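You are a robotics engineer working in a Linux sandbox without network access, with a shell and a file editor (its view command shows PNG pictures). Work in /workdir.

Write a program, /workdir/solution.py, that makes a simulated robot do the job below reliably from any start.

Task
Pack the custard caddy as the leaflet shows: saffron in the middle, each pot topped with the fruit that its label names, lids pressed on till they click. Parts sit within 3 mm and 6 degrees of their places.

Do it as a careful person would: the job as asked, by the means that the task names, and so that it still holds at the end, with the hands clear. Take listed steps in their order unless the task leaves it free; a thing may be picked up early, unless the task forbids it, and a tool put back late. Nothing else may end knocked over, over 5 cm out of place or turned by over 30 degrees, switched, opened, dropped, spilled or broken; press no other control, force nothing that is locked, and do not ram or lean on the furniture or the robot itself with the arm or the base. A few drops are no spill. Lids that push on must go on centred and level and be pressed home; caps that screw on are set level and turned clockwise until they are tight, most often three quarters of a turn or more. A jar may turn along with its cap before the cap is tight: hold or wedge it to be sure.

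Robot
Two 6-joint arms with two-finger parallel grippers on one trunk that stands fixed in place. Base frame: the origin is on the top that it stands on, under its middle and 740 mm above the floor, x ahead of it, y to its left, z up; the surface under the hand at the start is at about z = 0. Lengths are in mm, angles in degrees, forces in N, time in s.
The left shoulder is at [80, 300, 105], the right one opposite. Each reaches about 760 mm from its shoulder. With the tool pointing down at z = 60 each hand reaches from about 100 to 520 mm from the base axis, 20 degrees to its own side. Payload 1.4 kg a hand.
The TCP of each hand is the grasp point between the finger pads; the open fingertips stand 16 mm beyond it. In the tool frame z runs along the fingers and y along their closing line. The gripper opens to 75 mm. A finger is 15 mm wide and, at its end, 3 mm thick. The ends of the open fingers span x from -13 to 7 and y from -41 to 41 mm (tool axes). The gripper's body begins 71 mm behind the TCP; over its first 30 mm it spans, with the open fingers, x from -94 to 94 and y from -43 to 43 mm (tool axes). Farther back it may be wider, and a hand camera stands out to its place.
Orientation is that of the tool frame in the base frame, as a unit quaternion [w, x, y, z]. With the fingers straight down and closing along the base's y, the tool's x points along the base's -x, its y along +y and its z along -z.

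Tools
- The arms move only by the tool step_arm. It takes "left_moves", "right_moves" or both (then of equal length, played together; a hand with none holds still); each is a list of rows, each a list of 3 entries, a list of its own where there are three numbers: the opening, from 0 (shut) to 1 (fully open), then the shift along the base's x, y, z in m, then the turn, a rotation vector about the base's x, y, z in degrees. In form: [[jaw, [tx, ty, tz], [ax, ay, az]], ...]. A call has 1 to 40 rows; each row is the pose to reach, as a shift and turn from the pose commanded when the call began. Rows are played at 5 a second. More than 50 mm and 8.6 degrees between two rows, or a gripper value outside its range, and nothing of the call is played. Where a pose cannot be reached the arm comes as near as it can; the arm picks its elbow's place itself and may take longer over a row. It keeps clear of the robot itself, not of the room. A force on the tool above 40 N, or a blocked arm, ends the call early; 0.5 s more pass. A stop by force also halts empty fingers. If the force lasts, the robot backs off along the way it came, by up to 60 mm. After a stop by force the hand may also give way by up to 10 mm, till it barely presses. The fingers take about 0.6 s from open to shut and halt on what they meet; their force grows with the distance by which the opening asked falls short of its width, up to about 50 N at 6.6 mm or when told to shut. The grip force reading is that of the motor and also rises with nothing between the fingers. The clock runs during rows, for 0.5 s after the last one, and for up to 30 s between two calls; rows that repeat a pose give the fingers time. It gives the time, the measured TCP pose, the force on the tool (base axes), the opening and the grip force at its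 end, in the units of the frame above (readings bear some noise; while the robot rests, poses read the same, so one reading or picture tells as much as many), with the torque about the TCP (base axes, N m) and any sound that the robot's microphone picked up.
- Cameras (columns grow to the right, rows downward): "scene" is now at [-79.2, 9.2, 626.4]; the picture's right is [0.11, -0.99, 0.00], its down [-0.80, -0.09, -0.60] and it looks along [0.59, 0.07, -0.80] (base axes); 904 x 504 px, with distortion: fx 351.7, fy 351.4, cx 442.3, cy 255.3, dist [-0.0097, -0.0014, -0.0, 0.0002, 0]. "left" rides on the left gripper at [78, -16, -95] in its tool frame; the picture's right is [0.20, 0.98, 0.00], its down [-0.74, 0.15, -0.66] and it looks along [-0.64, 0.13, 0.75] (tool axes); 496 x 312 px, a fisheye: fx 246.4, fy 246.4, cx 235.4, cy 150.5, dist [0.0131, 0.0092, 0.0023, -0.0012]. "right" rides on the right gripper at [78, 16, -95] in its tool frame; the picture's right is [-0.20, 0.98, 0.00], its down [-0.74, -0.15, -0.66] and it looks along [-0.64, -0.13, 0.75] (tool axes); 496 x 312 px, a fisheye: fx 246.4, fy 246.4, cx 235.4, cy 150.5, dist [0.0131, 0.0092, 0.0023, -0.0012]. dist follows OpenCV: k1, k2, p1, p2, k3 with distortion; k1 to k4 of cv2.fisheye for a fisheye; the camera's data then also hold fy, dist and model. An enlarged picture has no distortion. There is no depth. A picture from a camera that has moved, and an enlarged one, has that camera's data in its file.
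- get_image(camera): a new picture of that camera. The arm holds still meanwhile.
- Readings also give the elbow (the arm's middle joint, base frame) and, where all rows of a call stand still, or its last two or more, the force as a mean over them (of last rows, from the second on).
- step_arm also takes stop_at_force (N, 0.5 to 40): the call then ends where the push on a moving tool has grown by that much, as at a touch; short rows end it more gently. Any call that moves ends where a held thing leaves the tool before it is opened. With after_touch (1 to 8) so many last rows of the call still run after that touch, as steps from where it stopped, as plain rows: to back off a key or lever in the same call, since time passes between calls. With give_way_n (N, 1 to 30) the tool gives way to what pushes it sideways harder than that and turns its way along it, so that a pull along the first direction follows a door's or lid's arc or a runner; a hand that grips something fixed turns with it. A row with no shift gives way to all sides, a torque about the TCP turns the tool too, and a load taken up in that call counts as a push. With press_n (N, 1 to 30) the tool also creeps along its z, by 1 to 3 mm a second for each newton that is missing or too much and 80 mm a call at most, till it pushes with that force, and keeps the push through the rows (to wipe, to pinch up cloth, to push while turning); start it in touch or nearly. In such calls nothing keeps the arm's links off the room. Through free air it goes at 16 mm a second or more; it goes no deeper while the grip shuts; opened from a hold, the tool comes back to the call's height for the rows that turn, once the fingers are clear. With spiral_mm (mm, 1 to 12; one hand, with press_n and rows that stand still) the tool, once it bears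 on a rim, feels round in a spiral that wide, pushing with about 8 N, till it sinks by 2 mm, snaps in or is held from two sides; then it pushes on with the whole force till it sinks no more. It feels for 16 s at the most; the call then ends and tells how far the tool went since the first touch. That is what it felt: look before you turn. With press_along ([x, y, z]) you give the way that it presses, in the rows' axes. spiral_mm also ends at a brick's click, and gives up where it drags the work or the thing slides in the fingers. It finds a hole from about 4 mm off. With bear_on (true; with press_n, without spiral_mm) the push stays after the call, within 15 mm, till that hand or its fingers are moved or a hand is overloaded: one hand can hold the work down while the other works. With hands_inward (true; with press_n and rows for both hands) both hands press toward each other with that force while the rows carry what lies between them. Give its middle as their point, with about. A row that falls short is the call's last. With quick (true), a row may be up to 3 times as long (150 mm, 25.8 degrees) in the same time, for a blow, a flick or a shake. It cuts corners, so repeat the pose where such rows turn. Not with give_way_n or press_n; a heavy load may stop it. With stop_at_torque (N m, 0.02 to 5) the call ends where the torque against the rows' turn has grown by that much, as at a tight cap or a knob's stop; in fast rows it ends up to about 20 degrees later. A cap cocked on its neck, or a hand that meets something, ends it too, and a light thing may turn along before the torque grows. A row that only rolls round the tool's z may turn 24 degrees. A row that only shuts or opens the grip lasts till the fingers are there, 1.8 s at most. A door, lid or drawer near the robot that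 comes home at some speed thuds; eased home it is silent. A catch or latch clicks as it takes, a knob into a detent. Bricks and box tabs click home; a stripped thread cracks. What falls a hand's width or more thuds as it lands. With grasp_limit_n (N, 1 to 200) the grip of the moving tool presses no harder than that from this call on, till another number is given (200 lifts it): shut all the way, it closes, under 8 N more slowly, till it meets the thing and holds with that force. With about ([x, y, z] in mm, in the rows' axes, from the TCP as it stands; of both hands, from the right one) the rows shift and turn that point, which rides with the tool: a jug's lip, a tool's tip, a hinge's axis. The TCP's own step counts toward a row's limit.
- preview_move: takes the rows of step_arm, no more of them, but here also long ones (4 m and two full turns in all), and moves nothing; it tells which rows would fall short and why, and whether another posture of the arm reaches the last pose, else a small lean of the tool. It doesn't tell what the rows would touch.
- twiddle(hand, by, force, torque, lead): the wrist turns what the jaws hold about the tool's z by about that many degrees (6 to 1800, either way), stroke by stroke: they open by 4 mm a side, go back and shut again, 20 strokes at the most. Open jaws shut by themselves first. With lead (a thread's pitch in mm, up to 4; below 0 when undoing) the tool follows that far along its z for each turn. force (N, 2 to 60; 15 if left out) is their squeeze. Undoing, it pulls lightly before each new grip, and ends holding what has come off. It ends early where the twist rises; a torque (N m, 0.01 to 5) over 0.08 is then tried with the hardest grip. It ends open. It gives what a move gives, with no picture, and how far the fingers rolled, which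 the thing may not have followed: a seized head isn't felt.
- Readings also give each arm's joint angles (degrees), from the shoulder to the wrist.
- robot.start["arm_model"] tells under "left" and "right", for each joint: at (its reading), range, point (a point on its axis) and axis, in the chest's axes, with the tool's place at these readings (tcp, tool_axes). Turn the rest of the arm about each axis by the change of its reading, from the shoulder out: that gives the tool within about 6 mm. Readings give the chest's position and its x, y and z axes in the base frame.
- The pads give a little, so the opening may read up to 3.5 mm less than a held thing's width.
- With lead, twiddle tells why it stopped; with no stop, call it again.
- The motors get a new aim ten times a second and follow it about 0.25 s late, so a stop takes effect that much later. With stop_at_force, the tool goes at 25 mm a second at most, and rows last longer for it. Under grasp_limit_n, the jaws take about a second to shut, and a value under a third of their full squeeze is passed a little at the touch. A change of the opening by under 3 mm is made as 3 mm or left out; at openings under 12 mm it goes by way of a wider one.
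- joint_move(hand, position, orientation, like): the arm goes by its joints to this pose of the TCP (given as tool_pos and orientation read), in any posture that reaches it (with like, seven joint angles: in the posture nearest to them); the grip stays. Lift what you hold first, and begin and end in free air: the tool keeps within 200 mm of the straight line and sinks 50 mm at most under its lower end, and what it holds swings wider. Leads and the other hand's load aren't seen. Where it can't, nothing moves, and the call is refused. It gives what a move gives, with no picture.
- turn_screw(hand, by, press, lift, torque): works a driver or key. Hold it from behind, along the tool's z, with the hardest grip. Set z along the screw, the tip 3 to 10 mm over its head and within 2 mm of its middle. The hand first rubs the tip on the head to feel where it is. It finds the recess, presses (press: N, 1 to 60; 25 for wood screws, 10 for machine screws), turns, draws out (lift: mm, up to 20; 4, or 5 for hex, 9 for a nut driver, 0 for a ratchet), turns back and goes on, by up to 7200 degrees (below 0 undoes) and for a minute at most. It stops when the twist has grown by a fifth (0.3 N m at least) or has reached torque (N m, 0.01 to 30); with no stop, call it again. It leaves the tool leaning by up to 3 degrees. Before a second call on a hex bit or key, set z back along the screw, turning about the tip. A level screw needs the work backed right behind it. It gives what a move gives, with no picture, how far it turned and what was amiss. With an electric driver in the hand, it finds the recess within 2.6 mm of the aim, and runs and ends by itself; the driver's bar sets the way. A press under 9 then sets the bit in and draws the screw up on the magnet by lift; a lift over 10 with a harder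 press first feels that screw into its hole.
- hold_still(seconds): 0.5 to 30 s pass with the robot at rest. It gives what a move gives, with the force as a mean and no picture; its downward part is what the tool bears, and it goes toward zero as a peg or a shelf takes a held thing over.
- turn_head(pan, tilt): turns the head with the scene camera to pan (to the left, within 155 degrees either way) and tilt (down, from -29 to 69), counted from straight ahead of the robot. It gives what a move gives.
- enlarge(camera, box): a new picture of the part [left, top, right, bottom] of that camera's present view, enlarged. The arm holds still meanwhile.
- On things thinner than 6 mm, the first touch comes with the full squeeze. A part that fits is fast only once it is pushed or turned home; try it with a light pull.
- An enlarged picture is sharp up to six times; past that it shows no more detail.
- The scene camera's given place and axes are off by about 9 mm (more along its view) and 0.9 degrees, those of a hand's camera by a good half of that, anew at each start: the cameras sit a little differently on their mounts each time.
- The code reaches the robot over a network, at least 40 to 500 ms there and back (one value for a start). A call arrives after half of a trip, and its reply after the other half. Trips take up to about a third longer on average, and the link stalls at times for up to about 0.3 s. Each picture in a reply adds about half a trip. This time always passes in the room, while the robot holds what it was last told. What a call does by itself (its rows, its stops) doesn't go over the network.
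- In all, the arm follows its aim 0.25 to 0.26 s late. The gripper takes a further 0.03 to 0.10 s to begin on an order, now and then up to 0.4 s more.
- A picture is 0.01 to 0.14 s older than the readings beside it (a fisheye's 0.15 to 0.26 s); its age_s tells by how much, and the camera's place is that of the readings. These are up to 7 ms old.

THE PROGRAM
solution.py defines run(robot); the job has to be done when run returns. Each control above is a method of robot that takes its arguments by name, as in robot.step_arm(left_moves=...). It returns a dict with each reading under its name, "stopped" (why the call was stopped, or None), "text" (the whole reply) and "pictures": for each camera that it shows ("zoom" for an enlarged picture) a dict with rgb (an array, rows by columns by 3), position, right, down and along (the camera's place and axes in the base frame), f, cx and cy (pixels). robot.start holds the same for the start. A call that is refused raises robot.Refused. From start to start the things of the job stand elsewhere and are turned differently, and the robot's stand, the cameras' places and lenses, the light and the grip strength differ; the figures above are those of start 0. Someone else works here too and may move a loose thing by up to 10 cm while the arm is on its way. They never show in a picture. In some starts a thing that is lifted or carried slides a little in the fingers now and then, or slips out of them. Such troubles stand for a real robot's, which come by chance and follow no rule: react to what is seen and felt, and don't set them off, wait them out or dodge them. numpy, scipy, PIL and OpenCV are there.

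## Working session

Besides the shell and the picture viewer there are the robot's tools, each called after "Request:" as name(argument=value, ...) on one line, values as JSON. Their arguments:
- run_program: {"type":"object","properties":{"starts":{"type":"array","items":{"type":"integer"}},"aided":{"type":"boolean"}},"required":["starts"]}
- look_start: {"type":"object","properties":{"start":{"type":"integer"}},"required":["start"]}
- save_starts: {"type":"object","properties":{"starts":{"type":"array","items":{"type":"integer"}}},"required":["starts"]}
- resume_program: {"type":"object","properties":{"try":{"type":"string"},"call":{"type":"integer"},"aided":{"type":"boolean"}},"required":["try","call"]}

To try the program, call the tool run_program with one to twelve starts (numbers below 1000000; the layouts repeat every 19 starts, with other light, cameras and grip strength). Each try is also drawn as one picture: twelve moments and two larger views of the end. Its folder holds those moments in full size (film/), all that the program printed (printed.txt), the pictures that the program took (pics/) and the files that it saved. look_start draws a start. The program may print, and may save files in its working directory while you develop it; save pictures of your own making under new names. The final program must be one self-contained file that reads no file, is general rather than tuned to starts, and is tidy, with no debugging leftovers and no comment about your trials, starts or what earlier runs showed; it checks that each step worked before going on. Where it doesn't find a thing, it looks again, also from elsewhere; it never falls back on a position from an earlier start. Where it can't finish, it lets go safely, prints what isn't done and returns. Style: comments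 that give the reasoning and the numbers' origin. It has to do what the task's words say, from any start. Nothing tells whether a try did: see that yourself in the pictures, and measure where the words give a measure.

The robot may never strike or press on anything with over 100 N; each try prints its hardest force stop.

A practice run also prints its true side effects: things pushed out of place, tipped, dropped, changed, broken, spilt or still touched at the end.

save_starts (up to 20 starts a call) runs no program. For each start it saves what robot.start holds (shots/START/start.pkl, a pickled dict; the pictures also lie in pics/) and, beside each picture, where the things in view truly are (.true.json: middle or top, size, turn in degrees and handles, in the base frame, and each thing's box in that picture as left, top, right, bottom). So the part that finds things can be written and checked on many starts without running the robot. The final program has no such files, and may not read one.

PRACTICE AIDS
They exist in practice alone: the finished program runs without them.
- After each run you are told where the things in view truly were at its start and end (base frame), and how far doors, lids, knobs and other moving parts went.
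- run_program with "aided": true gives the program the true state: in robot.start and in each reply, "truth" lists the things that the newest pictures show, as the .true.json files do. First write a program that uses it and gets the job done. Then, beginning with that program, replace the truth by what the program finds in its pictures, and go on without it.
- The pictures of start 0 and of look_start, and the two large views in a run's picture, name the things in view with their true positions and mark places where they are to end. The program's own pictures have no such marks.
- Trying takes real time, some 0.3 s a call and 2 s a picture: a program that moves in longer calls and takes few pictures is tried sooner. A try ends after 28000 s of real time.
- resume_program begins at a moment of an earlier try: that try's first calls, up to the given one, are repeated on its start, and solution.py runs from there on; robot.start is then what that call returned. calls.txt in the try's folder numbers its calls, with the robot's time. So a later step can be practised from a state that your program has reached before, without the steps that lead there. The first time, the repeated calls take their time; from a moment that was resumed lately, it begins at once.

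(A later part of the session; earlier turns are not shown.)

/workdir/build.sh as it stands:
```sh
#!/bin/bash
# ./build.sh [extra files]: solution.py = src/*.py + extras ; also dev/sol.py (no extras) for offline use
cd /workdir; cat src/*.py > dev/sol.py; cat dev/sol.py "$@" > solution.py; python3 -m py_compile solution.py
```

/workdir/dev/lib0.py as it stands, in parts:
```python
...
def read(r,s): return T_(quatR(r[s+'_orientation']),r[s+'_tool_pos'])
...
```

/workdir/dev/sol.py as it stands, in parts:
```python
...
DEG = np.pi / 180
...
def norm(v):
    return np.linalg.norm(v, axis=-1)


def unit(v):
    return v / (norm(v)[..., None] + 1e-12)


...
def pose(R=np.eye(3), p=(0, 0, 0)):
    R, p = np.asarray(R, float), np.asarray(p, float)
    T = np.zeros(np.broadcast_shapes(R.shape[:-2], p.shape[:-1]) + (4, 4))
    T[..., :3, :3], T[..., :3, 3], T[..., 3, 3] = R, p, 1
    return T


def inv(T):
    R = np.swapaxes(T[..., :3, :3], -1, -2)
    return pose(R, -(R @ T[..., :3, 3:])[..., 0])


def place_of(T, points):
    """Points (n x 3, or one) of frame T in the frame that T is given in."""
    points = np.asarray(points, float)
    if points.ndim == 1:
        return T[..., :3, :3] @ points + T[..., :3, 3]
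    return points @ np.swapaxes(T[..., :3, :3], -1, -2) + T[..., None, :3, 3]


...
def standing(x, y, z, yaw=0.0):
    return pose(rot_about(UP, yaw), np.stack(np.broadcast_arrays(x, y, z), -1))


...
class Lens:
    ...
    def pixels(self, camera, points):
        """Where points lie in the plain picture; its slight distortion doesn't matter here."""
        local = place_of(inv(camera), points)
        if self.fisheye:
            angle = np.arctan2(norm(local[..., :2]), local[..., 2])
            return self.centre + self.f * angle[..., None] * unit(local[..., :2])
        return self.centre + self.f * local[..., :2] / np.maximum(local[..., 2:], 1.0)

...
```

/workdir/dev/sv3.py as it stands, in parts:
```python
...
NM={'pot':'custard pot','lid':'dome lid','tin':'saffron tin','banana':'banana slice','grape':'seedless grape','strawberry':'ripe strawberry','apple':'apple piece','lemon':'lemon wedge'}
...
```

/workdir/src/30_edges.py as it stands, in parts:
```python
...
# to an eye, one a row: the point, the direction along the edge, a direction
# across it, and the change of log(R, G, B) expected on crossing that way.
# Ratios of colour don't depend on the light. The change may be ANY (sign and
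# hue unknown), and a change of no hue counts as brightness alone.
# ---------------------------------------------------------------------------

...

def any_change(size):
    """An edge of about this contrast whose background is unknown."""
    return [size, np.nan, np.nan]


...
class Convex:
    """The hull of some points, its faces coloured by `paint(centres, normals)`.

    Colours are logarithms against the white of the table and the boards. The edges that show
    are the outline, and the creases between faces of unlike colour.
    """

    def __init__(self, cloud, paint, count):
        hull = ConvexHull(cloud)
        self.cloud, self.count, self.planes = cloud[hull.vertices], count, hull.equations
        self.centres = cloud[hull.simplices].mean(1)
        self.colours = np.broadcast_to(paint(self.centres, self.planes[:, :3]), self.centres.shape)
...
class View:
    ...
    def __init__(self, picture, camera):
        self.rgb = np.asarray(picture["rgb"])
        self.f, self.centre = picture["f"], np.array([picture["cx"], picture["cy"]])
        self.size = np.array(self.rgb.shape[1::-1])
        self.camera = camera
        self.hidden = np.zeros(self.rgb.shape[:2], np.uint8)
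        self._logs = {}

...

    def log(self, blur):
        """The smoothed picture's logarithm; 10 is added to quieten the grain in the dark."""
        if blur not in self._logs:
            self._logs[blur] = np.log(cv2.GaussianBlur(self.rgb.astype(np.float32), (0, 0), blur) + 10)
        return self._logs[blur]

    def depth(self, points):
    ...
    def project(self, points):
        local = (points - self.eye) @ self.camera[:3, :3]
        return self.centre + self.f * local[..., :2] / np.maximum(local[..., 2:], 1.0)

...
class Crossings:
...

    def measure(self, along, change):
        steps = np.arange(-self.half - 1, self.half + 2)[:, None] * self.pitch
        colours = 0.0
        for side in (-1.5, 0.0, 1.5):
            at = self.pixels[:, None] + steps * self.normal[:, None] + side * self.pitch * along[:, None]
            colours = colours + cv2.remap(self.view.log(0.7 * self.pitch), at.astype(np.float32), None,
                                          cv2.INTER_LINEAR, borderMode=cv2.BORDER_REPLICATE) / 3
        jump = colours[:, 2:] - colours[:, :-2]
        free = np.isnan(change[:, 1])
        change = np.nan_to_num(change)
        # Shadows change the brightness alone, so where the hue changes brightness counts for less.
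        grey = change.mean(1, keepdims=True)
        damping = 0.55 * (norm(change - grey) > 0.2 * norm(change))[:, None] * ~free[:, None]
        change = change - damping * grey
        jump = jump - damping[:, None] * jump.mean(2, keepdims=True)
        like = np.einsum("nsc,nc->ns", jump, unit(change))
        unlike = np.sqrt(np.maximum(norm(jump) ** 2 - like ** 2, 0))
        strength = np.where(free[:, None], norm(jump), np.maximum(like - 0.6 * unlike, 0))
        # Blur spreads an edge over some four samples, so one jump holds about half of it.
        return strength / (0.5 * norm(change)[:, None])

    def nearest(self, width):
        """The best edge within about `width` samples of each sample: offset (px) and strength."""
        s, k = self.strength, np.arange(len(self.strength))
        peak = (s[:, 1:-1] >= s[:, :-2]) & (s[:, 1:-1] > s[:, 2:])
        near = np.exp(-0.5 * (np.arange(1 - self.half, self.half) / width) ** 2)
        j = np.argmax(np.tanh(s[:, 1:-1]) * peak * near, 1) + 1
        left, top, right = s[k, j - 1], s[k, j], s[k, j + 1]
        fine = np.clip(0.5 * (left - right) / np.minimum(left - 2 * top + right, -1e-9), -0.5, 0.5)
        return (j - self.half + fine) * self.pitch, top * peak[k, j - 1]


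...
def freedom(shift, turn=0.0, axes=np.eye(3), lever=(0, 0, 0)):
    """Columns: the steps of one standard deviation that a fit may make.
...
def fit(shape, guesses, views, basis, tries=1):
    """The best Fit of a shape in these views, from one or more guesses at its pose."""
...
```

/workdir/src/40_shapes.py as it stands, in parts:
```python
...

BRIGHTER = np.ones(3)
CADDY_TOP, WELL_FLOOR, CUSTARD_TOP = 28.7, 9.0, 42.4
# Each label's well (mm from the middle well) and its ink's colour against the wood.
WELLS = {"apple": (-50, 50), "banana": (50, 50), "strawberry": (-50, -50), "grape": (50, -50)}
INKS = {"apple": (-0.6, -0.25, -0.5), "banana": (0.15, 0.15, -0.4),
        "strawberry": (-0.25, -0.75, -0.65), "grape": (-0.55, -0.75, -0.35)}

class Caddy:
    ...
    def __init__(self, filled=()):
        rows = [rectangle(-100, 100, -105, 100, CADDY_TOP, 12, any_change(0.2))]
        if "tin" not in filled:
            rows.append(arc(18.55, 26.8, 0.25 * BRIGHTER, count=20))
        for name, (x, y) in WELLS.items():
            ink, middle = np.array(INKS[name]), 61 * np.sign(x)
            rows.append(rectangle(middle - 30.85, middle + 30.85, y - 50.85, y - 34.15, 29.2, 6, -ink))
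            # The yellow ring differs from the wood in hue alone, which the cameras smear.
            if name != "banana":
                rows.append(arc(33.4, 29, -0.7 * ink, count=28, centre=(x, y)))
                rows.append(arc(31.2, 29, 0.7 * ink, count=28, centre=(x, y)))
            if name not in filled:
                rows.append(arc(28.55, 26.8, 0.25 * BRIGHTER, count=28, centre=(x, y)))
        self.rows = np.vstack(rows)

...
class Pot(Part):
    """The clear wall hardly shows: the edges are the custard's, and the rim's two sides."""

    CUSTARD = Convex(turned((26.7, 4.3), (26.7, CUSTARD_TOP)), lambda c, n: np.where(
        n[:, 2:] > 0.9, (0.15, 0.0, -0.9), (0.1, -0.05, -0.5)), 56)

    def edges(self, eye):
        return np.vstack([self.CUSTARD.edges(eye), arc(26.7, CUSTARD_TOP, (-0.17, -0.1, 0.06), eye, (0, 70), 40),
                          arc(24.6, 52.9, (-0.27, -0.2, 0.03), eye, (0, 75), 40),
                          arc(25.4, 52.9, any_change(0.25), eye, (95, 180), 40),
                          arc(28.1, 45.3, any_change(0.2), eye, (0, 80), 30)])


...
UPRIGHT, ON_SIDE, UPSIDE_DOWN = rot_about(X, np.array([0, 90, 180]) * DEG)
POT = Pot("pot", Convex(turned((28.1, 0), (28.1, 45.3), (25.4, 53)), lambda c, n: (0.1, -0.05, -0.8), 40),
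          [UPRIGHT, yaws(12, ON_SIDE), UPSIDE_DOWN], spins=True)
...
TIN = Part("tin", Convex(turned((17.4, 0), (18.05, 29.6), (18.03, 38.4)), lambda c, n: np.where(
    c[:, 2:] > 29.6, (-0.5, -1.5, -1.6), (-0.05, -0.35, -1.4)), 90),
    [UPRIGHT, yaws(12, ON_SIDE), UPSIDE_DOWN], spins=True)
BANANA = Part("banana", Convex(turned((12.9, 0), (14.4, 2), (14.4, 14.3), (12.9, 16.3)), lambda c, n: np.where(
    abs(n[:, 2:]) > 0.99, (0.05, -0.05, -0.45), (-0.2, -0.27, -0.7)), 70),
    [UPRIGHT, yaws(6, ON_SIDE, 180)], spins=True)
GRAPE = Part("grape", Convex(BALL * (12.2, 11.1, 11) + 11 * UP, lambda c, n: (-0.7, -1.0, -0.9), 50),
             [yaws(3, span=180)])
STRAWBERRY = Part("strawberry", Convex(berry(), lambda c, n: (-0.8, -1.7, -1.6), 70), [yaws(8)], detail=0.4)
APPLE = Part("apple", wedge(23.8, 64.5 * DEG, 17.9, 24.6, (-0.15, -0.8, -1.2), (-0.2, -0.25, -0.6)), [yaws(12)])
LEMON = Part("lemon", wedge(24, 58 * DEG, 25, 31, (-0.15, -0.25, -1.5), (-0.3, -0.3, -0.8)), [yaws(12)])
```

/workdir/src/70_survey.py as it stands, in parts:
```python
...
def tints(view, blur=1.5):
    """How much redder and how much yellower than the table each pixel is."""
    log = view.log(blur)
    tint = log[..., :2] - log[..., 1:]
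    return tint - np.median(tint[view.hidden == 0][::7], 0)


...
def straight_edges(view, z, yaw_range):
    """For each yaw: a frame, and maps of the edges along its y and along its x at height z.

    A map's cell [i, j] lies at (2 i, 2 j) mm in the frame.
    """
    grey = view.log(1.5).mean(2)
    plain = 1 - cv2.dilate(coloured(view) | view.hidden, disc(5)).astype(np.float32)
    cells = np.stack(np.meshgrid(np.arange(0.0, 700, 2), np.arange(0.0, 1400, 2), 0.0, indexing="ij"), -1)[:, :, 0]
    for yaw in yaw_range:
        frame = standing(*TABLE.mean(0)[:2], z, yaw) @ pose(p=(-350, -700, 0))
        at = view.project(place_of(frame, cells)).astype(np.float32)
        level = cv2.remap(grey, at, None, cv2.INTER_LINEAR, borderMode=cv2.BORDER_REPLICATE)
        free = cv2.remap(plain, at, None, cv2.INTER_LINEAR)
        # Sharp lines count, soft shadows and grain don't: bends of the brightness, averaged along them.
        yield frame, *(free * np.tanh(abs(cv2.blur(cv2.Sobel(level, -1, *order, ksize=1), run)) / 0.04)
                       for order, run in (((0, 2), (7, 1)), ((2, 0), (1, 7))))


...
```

```bash
cd /workdir && cp -r src tmp/src_bak1 && python3 - <<'E'
s=open('src/30_edges.py').read()
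s=s.replace('''# across it, and the change of log(R, G, B) expected on crossing that way.
# Ratios of colour don't depend on the light. The change may be ANY (sign and
# hue unknown), and a change of no hue counts as brightness alone.
''','''# across it, and the change of colour expected on crossing that way. A colour
# is three logarithms: of the brightness, of red over green and of green over
# blue. Differences of these don't depend on the light or the colour cast.
''')
s=s.replace('''def any_change(size):
    """An edge of about this contrast whose background is unknown."""
    return [size, np.nan, np.nan]
''','''def brighter(size):
    return [size, 0, 0]


def any_change(size):
    """An edge of about this contrast, which may go either way."""
    return [size, np.nan, np.nan]
''')
s=s.replace("Colours are logarithms against the white","Colours count against the white")
s=s.replace('''    def log(self, blur):
        """The smoothed picture's logarithm; 10 is added to quieten the grain in the dark."""
        if blur not in self._logs:
            self._logs[blur] = np.log(cv2.GaussianBlur(self.rgb.astype(np.float32), (0, 0), blur) + 10)
        return self._logs[blur]
''','''    def colours(self, blur):
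        """The smoothed picture's colours; 8 is added to quieten the grain in the dark."""
        if blur not in self._colours:
            rgb = cv2.GaussianBlur(self.rgb.astype(np.float32), (0, 0), blur) + 8
            log = np.log(rgb)
            self._colours[blur] = np.dstack([np.log(cv2.cvtColor(rgb, cv2.COLOR_RGB2GRAY)), log[..., :2] - log[..., 1:]])
        return self._colours[blur]
''').replace("self._logs = {}","self._colours = {}")
a=s.index("    def measure(self");b=s.index("    def nearest(self")
s=s[:a]+'''    def measure(self, along, change):
        steps = np.arange(-self.half - 3, self.half + 4)[:, None] * self.pitch
        colours = 0.0
        for side in (-1.5, 0.0, 1.5):
            at = self.pixels[:, None] + steps * self.normal[:, None] + side * self.pitch * along[:, None]
            colours = colours + cv2.remap(self.view.colours(0.7 * self.pitch), at.astype(np.float32), None,
                                          cv2.INTER_LINEAR, borderMode=cv2.BORDER_REPLICATE) / 3
        # Brightness is sharp: half of a change falls within one sample either side. The cameras
        # smear hue, so that is compared three samples either side.
        light, hue = colours[:, 4:-2, 0] - colours[:, 2:-4, 0], colours[:, 6:, 1:] - colours[:, :-6, 1:]
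        wanted_light, wanted_hue = change[:, :1], np.nan_to_num(change[:, 1:])
        by_light = light / (0.5 * wanted_light + 1e-6)
        by_light = np.where(np.isnan(change[:, 1:2]), abs(by_light), np.maximum(by_light, 0))
        # Where the hue changes it decides, for a shadow can reverse the brightness; that only sharpens.
        like = np.einsum("nsc,nc->ns", hue, unit(wanted_hue))
        unlike = np.sqrt(np.maximum(norm(hue) ** 2 - like ** 2, 0))
        by_hue = np.clip((like - 0.5 * unlike) / (0.6 * norm(wanted_hue)[:, None] + 1e-6), 0, 1.5)
        by_hue *= 0.8 + 0.5 * np.sqrt(abs(light) / (0.5 * abs(wanted_light) + 0.1))
        return np.where(norm(wanted_hue)[:, None] > 0.2, by_hue, by_light)

'''+s[b:]
open('src/30_edges.py','w').write(s)
s=open('src/40_shapes.py').read()
import re
s=s.replace("BRIGHTER = np.ones(3)\n","")
s=re.sub(r"(-?[\d.]+) \* BRIGHTER",r"brighter(\1)",s)
s=s.replace('''INKS = {"apple": (-0.6, -0.25, -0.5), "banana": (0.15, 0.15, -0.4),
        "strawberry": (-0.25, -0.75, -0.65), "grape": (-0.55, -0.75, -0.35)}''','''INKS = {"apple": (-0.38, -0.35, 0.25), "banana": (0.09, 0.0, 0.55),
        "strawberry": (-0.59, 0.5, -0.1), "grape": (-0.65, 0.2, -0.4)}''')
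s=s.replace("-0.7 * ink,","brighter(-0.7 * ink[0]),").replace(" 0.7 * ink,"," brighter(0.7 * ink[0]),")
s=s.replace('''lambda c, n: np.where(
        n[:, 2:] > 0.9, (0.15, 0.0, -0.9), (0.1, -0.05, -0.5)), 56)''','''lambda c, n: (-0.1, 0.1, 0.55), 48)''')
s=s.replace("(-0.17, -0.1, 0.06)","brighter(-0.12)").replace("(-0.27, -0.2, 0.03)","brighter(-0.15)")
for a,b in {"(0.1, -0.05, -0.8)":"(-0.2, 0.2, 0.8)","(-0.5, -1.5, -1.6)":"(-1.1, 1.0, 0.1)","(-0.05, -0.35, -1.4)":"(-0.35, 0.3, 1.0)","(0.05, -0.05, -0.45)":"(0.1, 0.08, 0.38)","(-0.2, -0.27, -0.7)":"(-0.2, 0.08, 0.42)",
  "(-0.7, -1.0, -0.9)":"(-0.9, 0.35, -0.1)","(-0.8, -1.7, -1.6)":"(-1.3, 0.9, -0.05)","(-0.15, -0.8, -1.2)":"(-0.6, 0.65, 0.4)","(-0.2, -0.25, -0.6)":"(-0.25, 0.05, 0.35)","(-0.15, -0.25, -1.5)":"(-0.3, 0.1, 1.2)","(-0.3, -0.3, -0.8)":"(-0.35, 0.0, 0.5)"}.items():
    assert a in s,a
    s=s.replace(a,b)
open('src/40_shapes.py','w').write(s)
s=open('src/70_survey.py').read()
s=s.replace('''    log = view.log(blur)
    tint = log[..., :2] - log[..., 1:]
''','''    tint = view.colours(blur)[..., 1:]
''').replace("view.log(1.5).mean(2)","view.colours(1.5)[..., 0].copy()")
open('src/70_survey.py','w').write(s)
E
./build.sh; cd dev; sed -i 's/v.log(/v.colours(/' sv4.py; cat >> sv4.py <<'E'
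    if part.name not in ('lid',):
      h=part.hull;col=collections.defaultdict(list)
      for v,C,tr,_ in D:
        t=[t for t in tr if t['name']==NM[part.name]]
        if not t or t[0]['tilt']: continue
        t=t[0];T=standing(*t['centre'],t['yaw']*DEG)@pose(p=-part.solid.middle);T=fit(part,T,[v],freedom((2,2,1),2)).pose
        e=place_of(inv(T),v.eye);ok=np.sum(unit(e-h.centres)*h.planes[:,:3],1)>.5;L=v.colours(1.5);L=L-np.median(L.reshape(-1,3)[::9],0)
        px=np.rint(v.project(place_of(T,h.centres[ok]))).astype(int)
        for c in np.unique(h.colours[ok],axis=0): k=(h.colours[ok]==c).all(1);col[str(c)].append(np.median(L[px[k,1],px[k,0]],0))
      for k,a in col.items(): print('   colour',k,np.median(a,0).round(2),np.std(a,0).round(2))
E
python3 sv4.py POT TIN BANANA APPLE GRAPE STRAWBERRY LID
```

```text
pot scene [0.529 0.613 0.667]
   ('side', '(0.1, -0.1, -0.55)') 210 off -0.69 (0.78) str 1.07 [-0.09 -0.07 -0.21] [0.14 0.04 0.14]
   (25.0, 53, 'far', '(0.25, nan, nan)') 630 off -0.37 (0.26) str 0.87 [ 0.14  0.02 -0.02] [0.12 0.02 0.06]
   (25.0, 53, 'near', '(-0.15, 0.0, 0.0)') 560 off -0.58 (0.16) str 1.53 [-0.16 -0.02 -0.11] [0.08 0.01 0.06]
   (27.0, 4, 'near', '(0.1, -0.1, -0.55)') 595 off -0.18 (0.41) str 1.16 [-0.22 -0.07 -0.24] [0.17 0.04 0.1 ]
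   (27.0, 42, 'far', '(0.1, -0.1, -0.55)') 599 off 0.09 (0.20) str 1.72 [ 0.02 -0.16 -0.68] [0.18 0.03 0.13]
   (27.0, 42, 'near', '(-0.12, 0.0, 0.0)') 560 off 0.09 (0.09) str 2.28 [-0.18 -0.01 -0.21] [0.08 0.04 0.15]
   (28.0, 45, 'near', '(0.2, nan, nan)') 490 off 0.40 (0.49) str 1.27 [-0.09 -0.03 -0.24] [0.15 0.04 0.14]
pot hand [0.5  0.4  0.49 0.53 0.53 0.53 0.52 0.54]
   ('side', '(0.1, -0.1, -0.55)') 165 off -0.05 (0.14) str 0.39 [-0.07 -0.03 -0.08] [0.1  0.04 0.13]
   (25.0, 53, 'far', '(0.25, nan, nan)') 144 off -0.02 (0.04) str 1.71 [ 0.22  0.01 -0.02] [0.08 0.01 0.09]
   (25.0, 53, 'near', '(-0.15, 0.0, 0.0)') 128 off -0.14 (0.15) str 1.55 [-0.14 -0.03 -0.12] [0.08 0.01 0.06]
   (27.0, 4, 'near', '(0.1, -0.1, -0.55)') 103 off -0.00 (0.20) str 1.24 [-0.44 -0.05 -0.2 ] [0.22 0.02 0.05]
   (27.0, 42, 'far', '(0.1, -0.1, -0.55)') 116 off 0.13 (0.13) str 1.54 [ 0.   -0.08 -0.42] [0.09 0.03 0.11]
   (27.0, 42, 'near', '(-0.12, 0.0, 0.0)') 128 off 0.04 (0.10) str 1.21 [-0.08 -0.02 -0.09] [0.17 0.04 0.17]
   (28.0, 45, 'near', '(0.2, nan, nan)') 112 off -0.02 (0.05) str 0.52 [ 0.07 -0.02 -0.09] [0.14 0.03 0.11]
   colour [-0.2  0.2  0.8] [-0.1   0.16  0.7 ] [0.05 0.01 0.04]
tin scene [0.598 0.739 0.764]
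   ('side', '(0.35, -0.3, -1.0)') 59 off -0.63 (0.36) str 1.33 [ 0.24 -0.21 -0.58] [0.21 0.12 0.22]
   ('side', '(1.1, -1.0, -0.1)') 27 off -0.22 (0.30) str 1.74 [ 0.79 -0.78 -0.46] [0.14 0.15 0.16]
   (17.0, 0, 'near', '(0.35, -0.3, -1.0)') 147 off -0.04 (0.18) str 1.74 [ 0.22 -0.23 -0.72] [0.31 0.07 0.24]
   (18.0, 30, 'near', '(-0.75, 0.7, -0.9)') 104 off 0.00 (0.07) str 1.85 [-0.59  0.54 -0.7 ] [0.12 0.09 0.35]
   (18.0, 30, 'near', '(0.75, -0.7, 0.9)') 46 off -0.04 (0.12) str 1.50 [ 0.52 -0.5   0.59] [0.12 0.06 0.31]
   (18.0, 38, 'far', '(1.1, -1.0, -0.1)') 151 off -0.00 (0.08) str 1.99 [ 0.99 -1.17 -0.33] [0.15 0.14 0.15]
tin hand [0.35 0.61 0.7  0.74 0.59 0.56 0.58 0.66]
   ('side', '(0.35, -0.3, -1.0)') 114 off -0.04 (0.11) str 1.07 [ 0.26 -0.17 -0.45] [0.18 0.05 0.11]
   ('side', '(1.1, -1.0, -0.1)') 37 off 0.03 (0.19) str 0.77 [ 0.59 -0.31 -0.05] [0.35 0.14 0.17]
   (17.0, 0, 'near', '(0.35, -0.3, -1.0)') 144 off -0.02 (0.08) str 1.88 [-0.24 -0.23 -0.77] [0.33 0.08 0.31]
   (18.0, 30, 'near', '(-0.75, 0.7, -0.9)') 93 off -0.01 (0.03) str 1.82 [-0.6   0.39 -0.94] [0.26 0.17 0.51]
   (18.0, 30, 'near', '(0.75, -0.7, 0.9)') 58 off -0.01 (0.03) str 1.66 [ 0.55 -0.42  0.78] [0.23 0.14 0.44]
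   (18.0, 38, 'far', '(1.1, -1.0, -0.1)') 178 off 0.00 (0.09) str 1.46 [ 0.72 -0.57 -0.07] [0.41 0.27 0.3 ]
   colour [-1.1  1.   0.1] [-0.97  0.89  0.14] [0.09 0.09 0.09]
   colour [-0.35  0.3   1.  ] [-0.46  0.3   1.2 ] [0.11 0.02 0.04]
banana scene [0.761 0.765 0.771]
   (13.0, 16, 'far', '(0.3, 0.0, -0.04)') 52 off -0.29 (0.20) str 1.22 [0.23 0.03 0.21] [0.22 0.02 0.03]
   (13.0, 16, 'near', '(0.3, 0.0, -0.04)') 63 off -0.12 (0.11) str 1.47 [ 0.32 -0.04 -0.16] [0.1  0.02 0.09]
   (14.0, 14, 'far', '(0.2, -0.08, -0.42)') 58 off 0.04 (0.21) str 1.33 [-0.23 -0.04 -0.23] [0.27 0.02 0.05]
   (14.0, 2, 'near', '(0.2, -0.08, -0.42)') 62 off 0.25 (0.33) str 1.75 [-0.08 -0.08 -0.35] [0.34 0.02 0.03]
banana hand [0.75 0.67 0.72 0.72 0.73 0.83 0.73 0.73]
   ('side', '(0.2, -0.08, -0.42)') 80 off -0.02 (0.08) str 1.48 [-0.01 -0.07 -0.31] [0.2  0.02 0.05]
   (13.0, 0, 'near', '(0.2, -0.08, -0.42)') 43 off 0.05 (0.08) str 0.81 [-0.47 -0.02 -0.1 ] [0.11 0.02 0.09]
   (13.0, 16, 'far', '(-0.1, -0.08, -0.38)') 70 off 0.02 (0.06) str 1.94 [-0.31 -0.1  -0.31] [0.28 0.04 0.03]
   (13.0, 16, 'far', '(0.3, 0.0, -0.04)') 50 off -0.02 (0.05) str 1.18 [0.26 0.01 0.14] [0.24 0.04 0.15]
   (13.0, 16, 'near', '(0.3, 0.0, -0.04)') 126 off 0.01 (0.07) str 0.82 [ 0.12 -0.02 -0.11] [0.14 0.02 0.04]
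   (14.0, 14, 'far', '(0.2, -0.08, -0.42)') 60 off 0.01 (0.08) str 1.68 [ 0.01 -0.08 -0.37] [0.28 0.03 0.06]
   (14.0, 2, 'near', '(0.2, -0.08, -0.42)') 80 off 0.02 (0.04) str 1.61 [-0.37 -0.04 -0.27] [0.24 0.02 0.06]
   colour [-0.2   0.08  0.42] [-0.09  0.09  0.42] [0.05 0.01 0.02]
   colour [0.1  0.08 0.38] [0.2  0.06 0.28] [0.03 0.01 0.01]
apple scene [0.526 0.718 0.933]
   (18.0, 0, 'near', '(0.25, -0.05, -0.35)') 41 off 0.06 (0.24) str 1.34 [ 0.15 -0.07 -0.23] [0.29 0.09 0.05]
apple hand [0.71 0.72 0.53 0.69 0.72 0.49 0.79 0.62]
   (12.0, 0, 'near', '(0.6, -0.65, -0.4)') 29 off 0.03 (0.04) str 1.47 [ 0.44 -0.53 -0.19] [0.22 0.13 0.07]
   (18.0, 0, 'near', '(0.25, -0.05, -0.35)') 34 off 0.14 (0.20) str 0.65 [ 0.02 -0.05 -0.1 ] [0.41 0.05 0.08]
   colour [-0.6   0.65  0.4 ] [-0.74  0.75  0.36] [0.2  0.18 0.06]
   colour [-0.25  0.05  0.35] [-0.09  0.06  0.28] [0.19 0.05 0.03]
grape scene [0.845 0.898 0.959]
   ('side', '(0.9, -0.35, 0.1)') 42 off -0.16 (0.06) str 2.11 [ 1.2  -0.54  0.05] [0.21 0.11 0.03]
   (10.0, 16, 'far', '(0.9, -0.35, 0.1)') 35 off -0.16 (0.06) str 2.15 [ 1.23 -0.64  0.06] [0.23 0.14 0.03]
   (10.0, 6, 'near', '(0.9, -0.35, 0.1)') 32 off -0.19 (0.08) str 1.92 [ 0.68 -0.4   0.07] [0.33 0.07 0.04]
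   (9.0, 18, 'far', '(0.9, -0.35, 0.1)') 43 off -0.15 (0.10) str 2.13 [ 1.18 -0.54  0.05] [0.09 0.07 0.03]
   (9.0, 4, 'near', '(0.9, -0.35, 0.1)') 40 off -0.49 (0.23) str 1.80 [ 0.53 -0.32  0.03] [0.47 0.08 0.04]
grape hand [0.93 0.42 0.55 0.8  0.85 0.81 0.78 0.9 ]
   (10.0, 6, 'near', '(0.9, -0.35, 0.1)') 28 off -0.09 (0.19) str 1.72 [ 0.59 -0.24  0.06] [0.24 0.08 0.03]
   (11.0, 13, 'far', '(0.9, -0.35, 0.1)') 31 off 0.06 (0.09) str 1.93 [ 0.84 -0.37  0.03] [0.37 0.12 0.08]
   (11.0, 9, 'near', '(0.9, -0.35, 0.1)') 35 off 0.00 (0.05) str 1.94 [ 0.8  -0.34  0.06] [0.25 0.12 0.04]
   (12.0, 11, 'near', '(0.9, -0.35, 0.1)') 26 off 0.00 (0.10) str 1.92 [ 0.79 -0.33  0.04] [0.18 0.05 0.04]
   (9.0, 18, 'far', '(0.9, -0.35, 0.1)') 46 off -0.07 (0.05) str 1.80 [ 0.65 -0.32  0.05] [0.18 0.09 0.03]
   (9.0, 4, 'near', '(0.9, -0.35, 0.1)') 29 off -0.17 (0.10) str 1.37 [ 0.48 -0.16  0.07] [0.27 0.06 0.05]
   colour [-0.9   0.35 -0.1 ] [-1.19  0.65 -0.14] [0.09 0.03 0.01]
strawberry scene [0.767 0.832 0.905]
   (13.0, 21, 'far', '(1.3, -0.9, 0.05)') 56 off -0.11 (0.15) str 1.92 [ 0.96 -0.96 -0.04] [0.09 0.16 0.06]
   (14.0, 21, 'far', '(1.3, -0.9, 0.05)') 105 off -0.13 (0.10) str 1.93 [ 0.99 -0.86 -0.06] [0.08 0.16 0.05]
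   (14.0, 8, 'near', '(1.3, -0.9, 0.05)') 67 off 0.12 (0.60) str 1.36 [ 0.27 -0.56 -0.  ] [0.17 0.14 0.05]
   (15.0, 11, 'near', '(1.3, -0.9, 0.05)') 43 off 0.25 (0.36) str 1.62 [ 0.4  -0.63  0.01] [0.24 0.15 0.04]
   (15.0, 18, 'far', '(1.3, -0.9, 0.05)') 56 off -0.15 (0.07) str 1.94 [ 0.99 -0.88 -0.07] [0.12 0.11 0.06]
   (16.0, 11, 'near', '(1.3, -0.9, 0.05)') 47 off -0.13 (0.12) str 1.62 [ 0.7  -0.68 -0.03] [0.27 0.12 0.04]
   (16.0, 14, 'near', '(1.3, -0.9, 0.05)') 36 off -0.06 (0.13) str 1.83 [ 0.9  -0.79 -0.03] [0.22 0.14 0.05]
strawberry hand [0.71 0.57 0.69 0.54 0.69 0.62 0.73 0.62]
   ('side', '(1.3, -0.9, 0.05)') 71 off -0.00 (0.25) str 1.39 [ 0.99 -0.55 -0.01] [0.48 0.26 0.1 ]
   (12.0, 24, 'far', '(1.3, -0.9, 0.05)') 42 off 0.12 (0.16) str 1.73 [ 0.84 -0.71 -0.03] [0.24 0.22 0.06]
   (14.0, 8, 'near', '(1.3, -0.9, 0.05)') 31 off 0.03 (0.34) str 1.10 [ 0.06 -0.39 -0.01] [0.46 0.15 0.02]
   (15.0, 18, 'far', '(1.3, -0.9, 0.05)') 38 off -0.06 (0.22) str 1.44 [ 0.69 -0.6  -0.01] [0.36 0.19 0.03]
   (16.0, 14, 'near', '(1.3, -0.9, 0.05)') 30 off -0.08 (0.24) str 1.57 [ 0.57 -0.66 -0.03] [0.27 0.2  0.02]
   colour [-1.3   0.9  -0.05] [-1.35  1.07  0.01] [0.21 0.03 0.03]
lid scene [0.699 0.799 0.841]
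   ('side', '(0.2, nan, nan)') 101 off -0.08 (0.34) str 1.29 [-0.04  0.03  0.02] [0.22 0.02 0.02]
   (21.0, 42, 'far', '(0.2, nan, nan)') 96 off 0.30 (0.07) str 3.05 [0.41 0.04 0.  ] [0.03 0.01 0.01]
   (23.0, 39, 'far', '(0.2, nan, nan)') 194 off 0.38 (0.31) str 2.16 [0.31 0.04 0.01] [0.11 0.01 0.01]
   (27.0, 33, 'far', '(0.2, nan, nan)') 87 off -0.45 (0.17) str 1.21 [0.11 0.04 0.02] [0.09 0.01 0.01]
   (27.0, 8, 'far', '(0.25, 0.0, 0.0)') 924 off 0.01 (0.04) str 2.26 [ 0.38 -0.02 -0.03] [0.08 0.02 0.02]
   (27.0, 8, 'near', '(0.25, 0.0, 0.0)') 924 off -0.04 (0.05) str 1.27 [ 0.21 -0.01 -0.02] [0.1  0.01 0.01]
   (29.0, 0, 'near', '(0.2, nan, nan)') 234 off -0.06 (0.16) str 2.12 [ 0.22 -0.02 -0.03] [0.3  0.03 0.04]
   (29.0, 25, 'far', '(0.2, nan, nan)') 81 off -0.05 (0.49) str 1.28 [0.19 0.04 0.02] [0.18 0.01 0.02]
   (30.0, 0, 'near', '(0.2, nan, nan)') 273 off -0.10 (0.18) str 1.96 [ 0.24 -0.02 -0.03] [0.27 0.02 0.03]
   (30.0, 8, 'far', '(-0.17, 0.0, 0.0)') 660 off -0.08 (0.11) str 0.94 [-0.1  -0.02  0.  ] [0.1  0.02 0.02]
   (30.0, 8, 'near', '(-0.17, 0.0, 0.0)') 660 off 0.18 (0.08) str 2.38 [-0.26  0.04  0.06] [0.19 0.02 0.02]
lid hand [0.66 0.56 0.55 0.49 0.61 0.66 0.66 0.57]
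   ('side', '(0.2, nan, nan)') 72 off 0.03 (0.14) str 1.74 [-0.1   0.02  0.02] [0.29 0.02 0.03]
   (21.0, 42, 'far', '(0.2, nan, nan)') 40 off 0.01 (0.04) str 3.80 [0.5  0.03 0.  ] [0.32 0.07 0.1 ]
   (23.0, 39, 'far', '(0.2, nan, nan)') 26 off -0.04 (0.06) str 3.21 [0.42 0.01 0.01] [0.1  0.02 0.02]
   (27.0, 8, 'far', '(0.25, 0.0, 0.0)') 224 off 0.00 (0.01) str 1.03 [ 0.18  0.   -0.  ] [0.15 0.02 0.03]
   (27.0, 8, 'near', '(0.25, 0.0, 0.0)') 224 off 0.00 (0.03) str 0.93 [ 0.17 -0.01 -0.02] [0.13 0.02 0.02]
   (29.0, 0, 'near', '(0.2, nan, nan)') 43 off 0.01 (0.05) str 1.55 [-0.21  0.03  0.02] [0.28 0.02 0.03]
   (30.0, 0, 'near', '(0.2, nan, nan)') 51 off -0.00 (0.04) str 1.06 [-0.13  0.02  0.01] [0.3  0.02 0.03]
   (30.0, 8, 'far', '(-0.17, 0.0, 0.0)') 160 off -0.10 (0.16) str 0.36 [-0.04 -0.01 -0.01] [0.14 0.02 0.02]
   (30.0, 8, 'near', '(-0.17, 0.0, 0.0)') 160 off -0.00 (0.15) str 2.39 [-0.25  0.01  0.01] [0.33 0.03 0.04]
```

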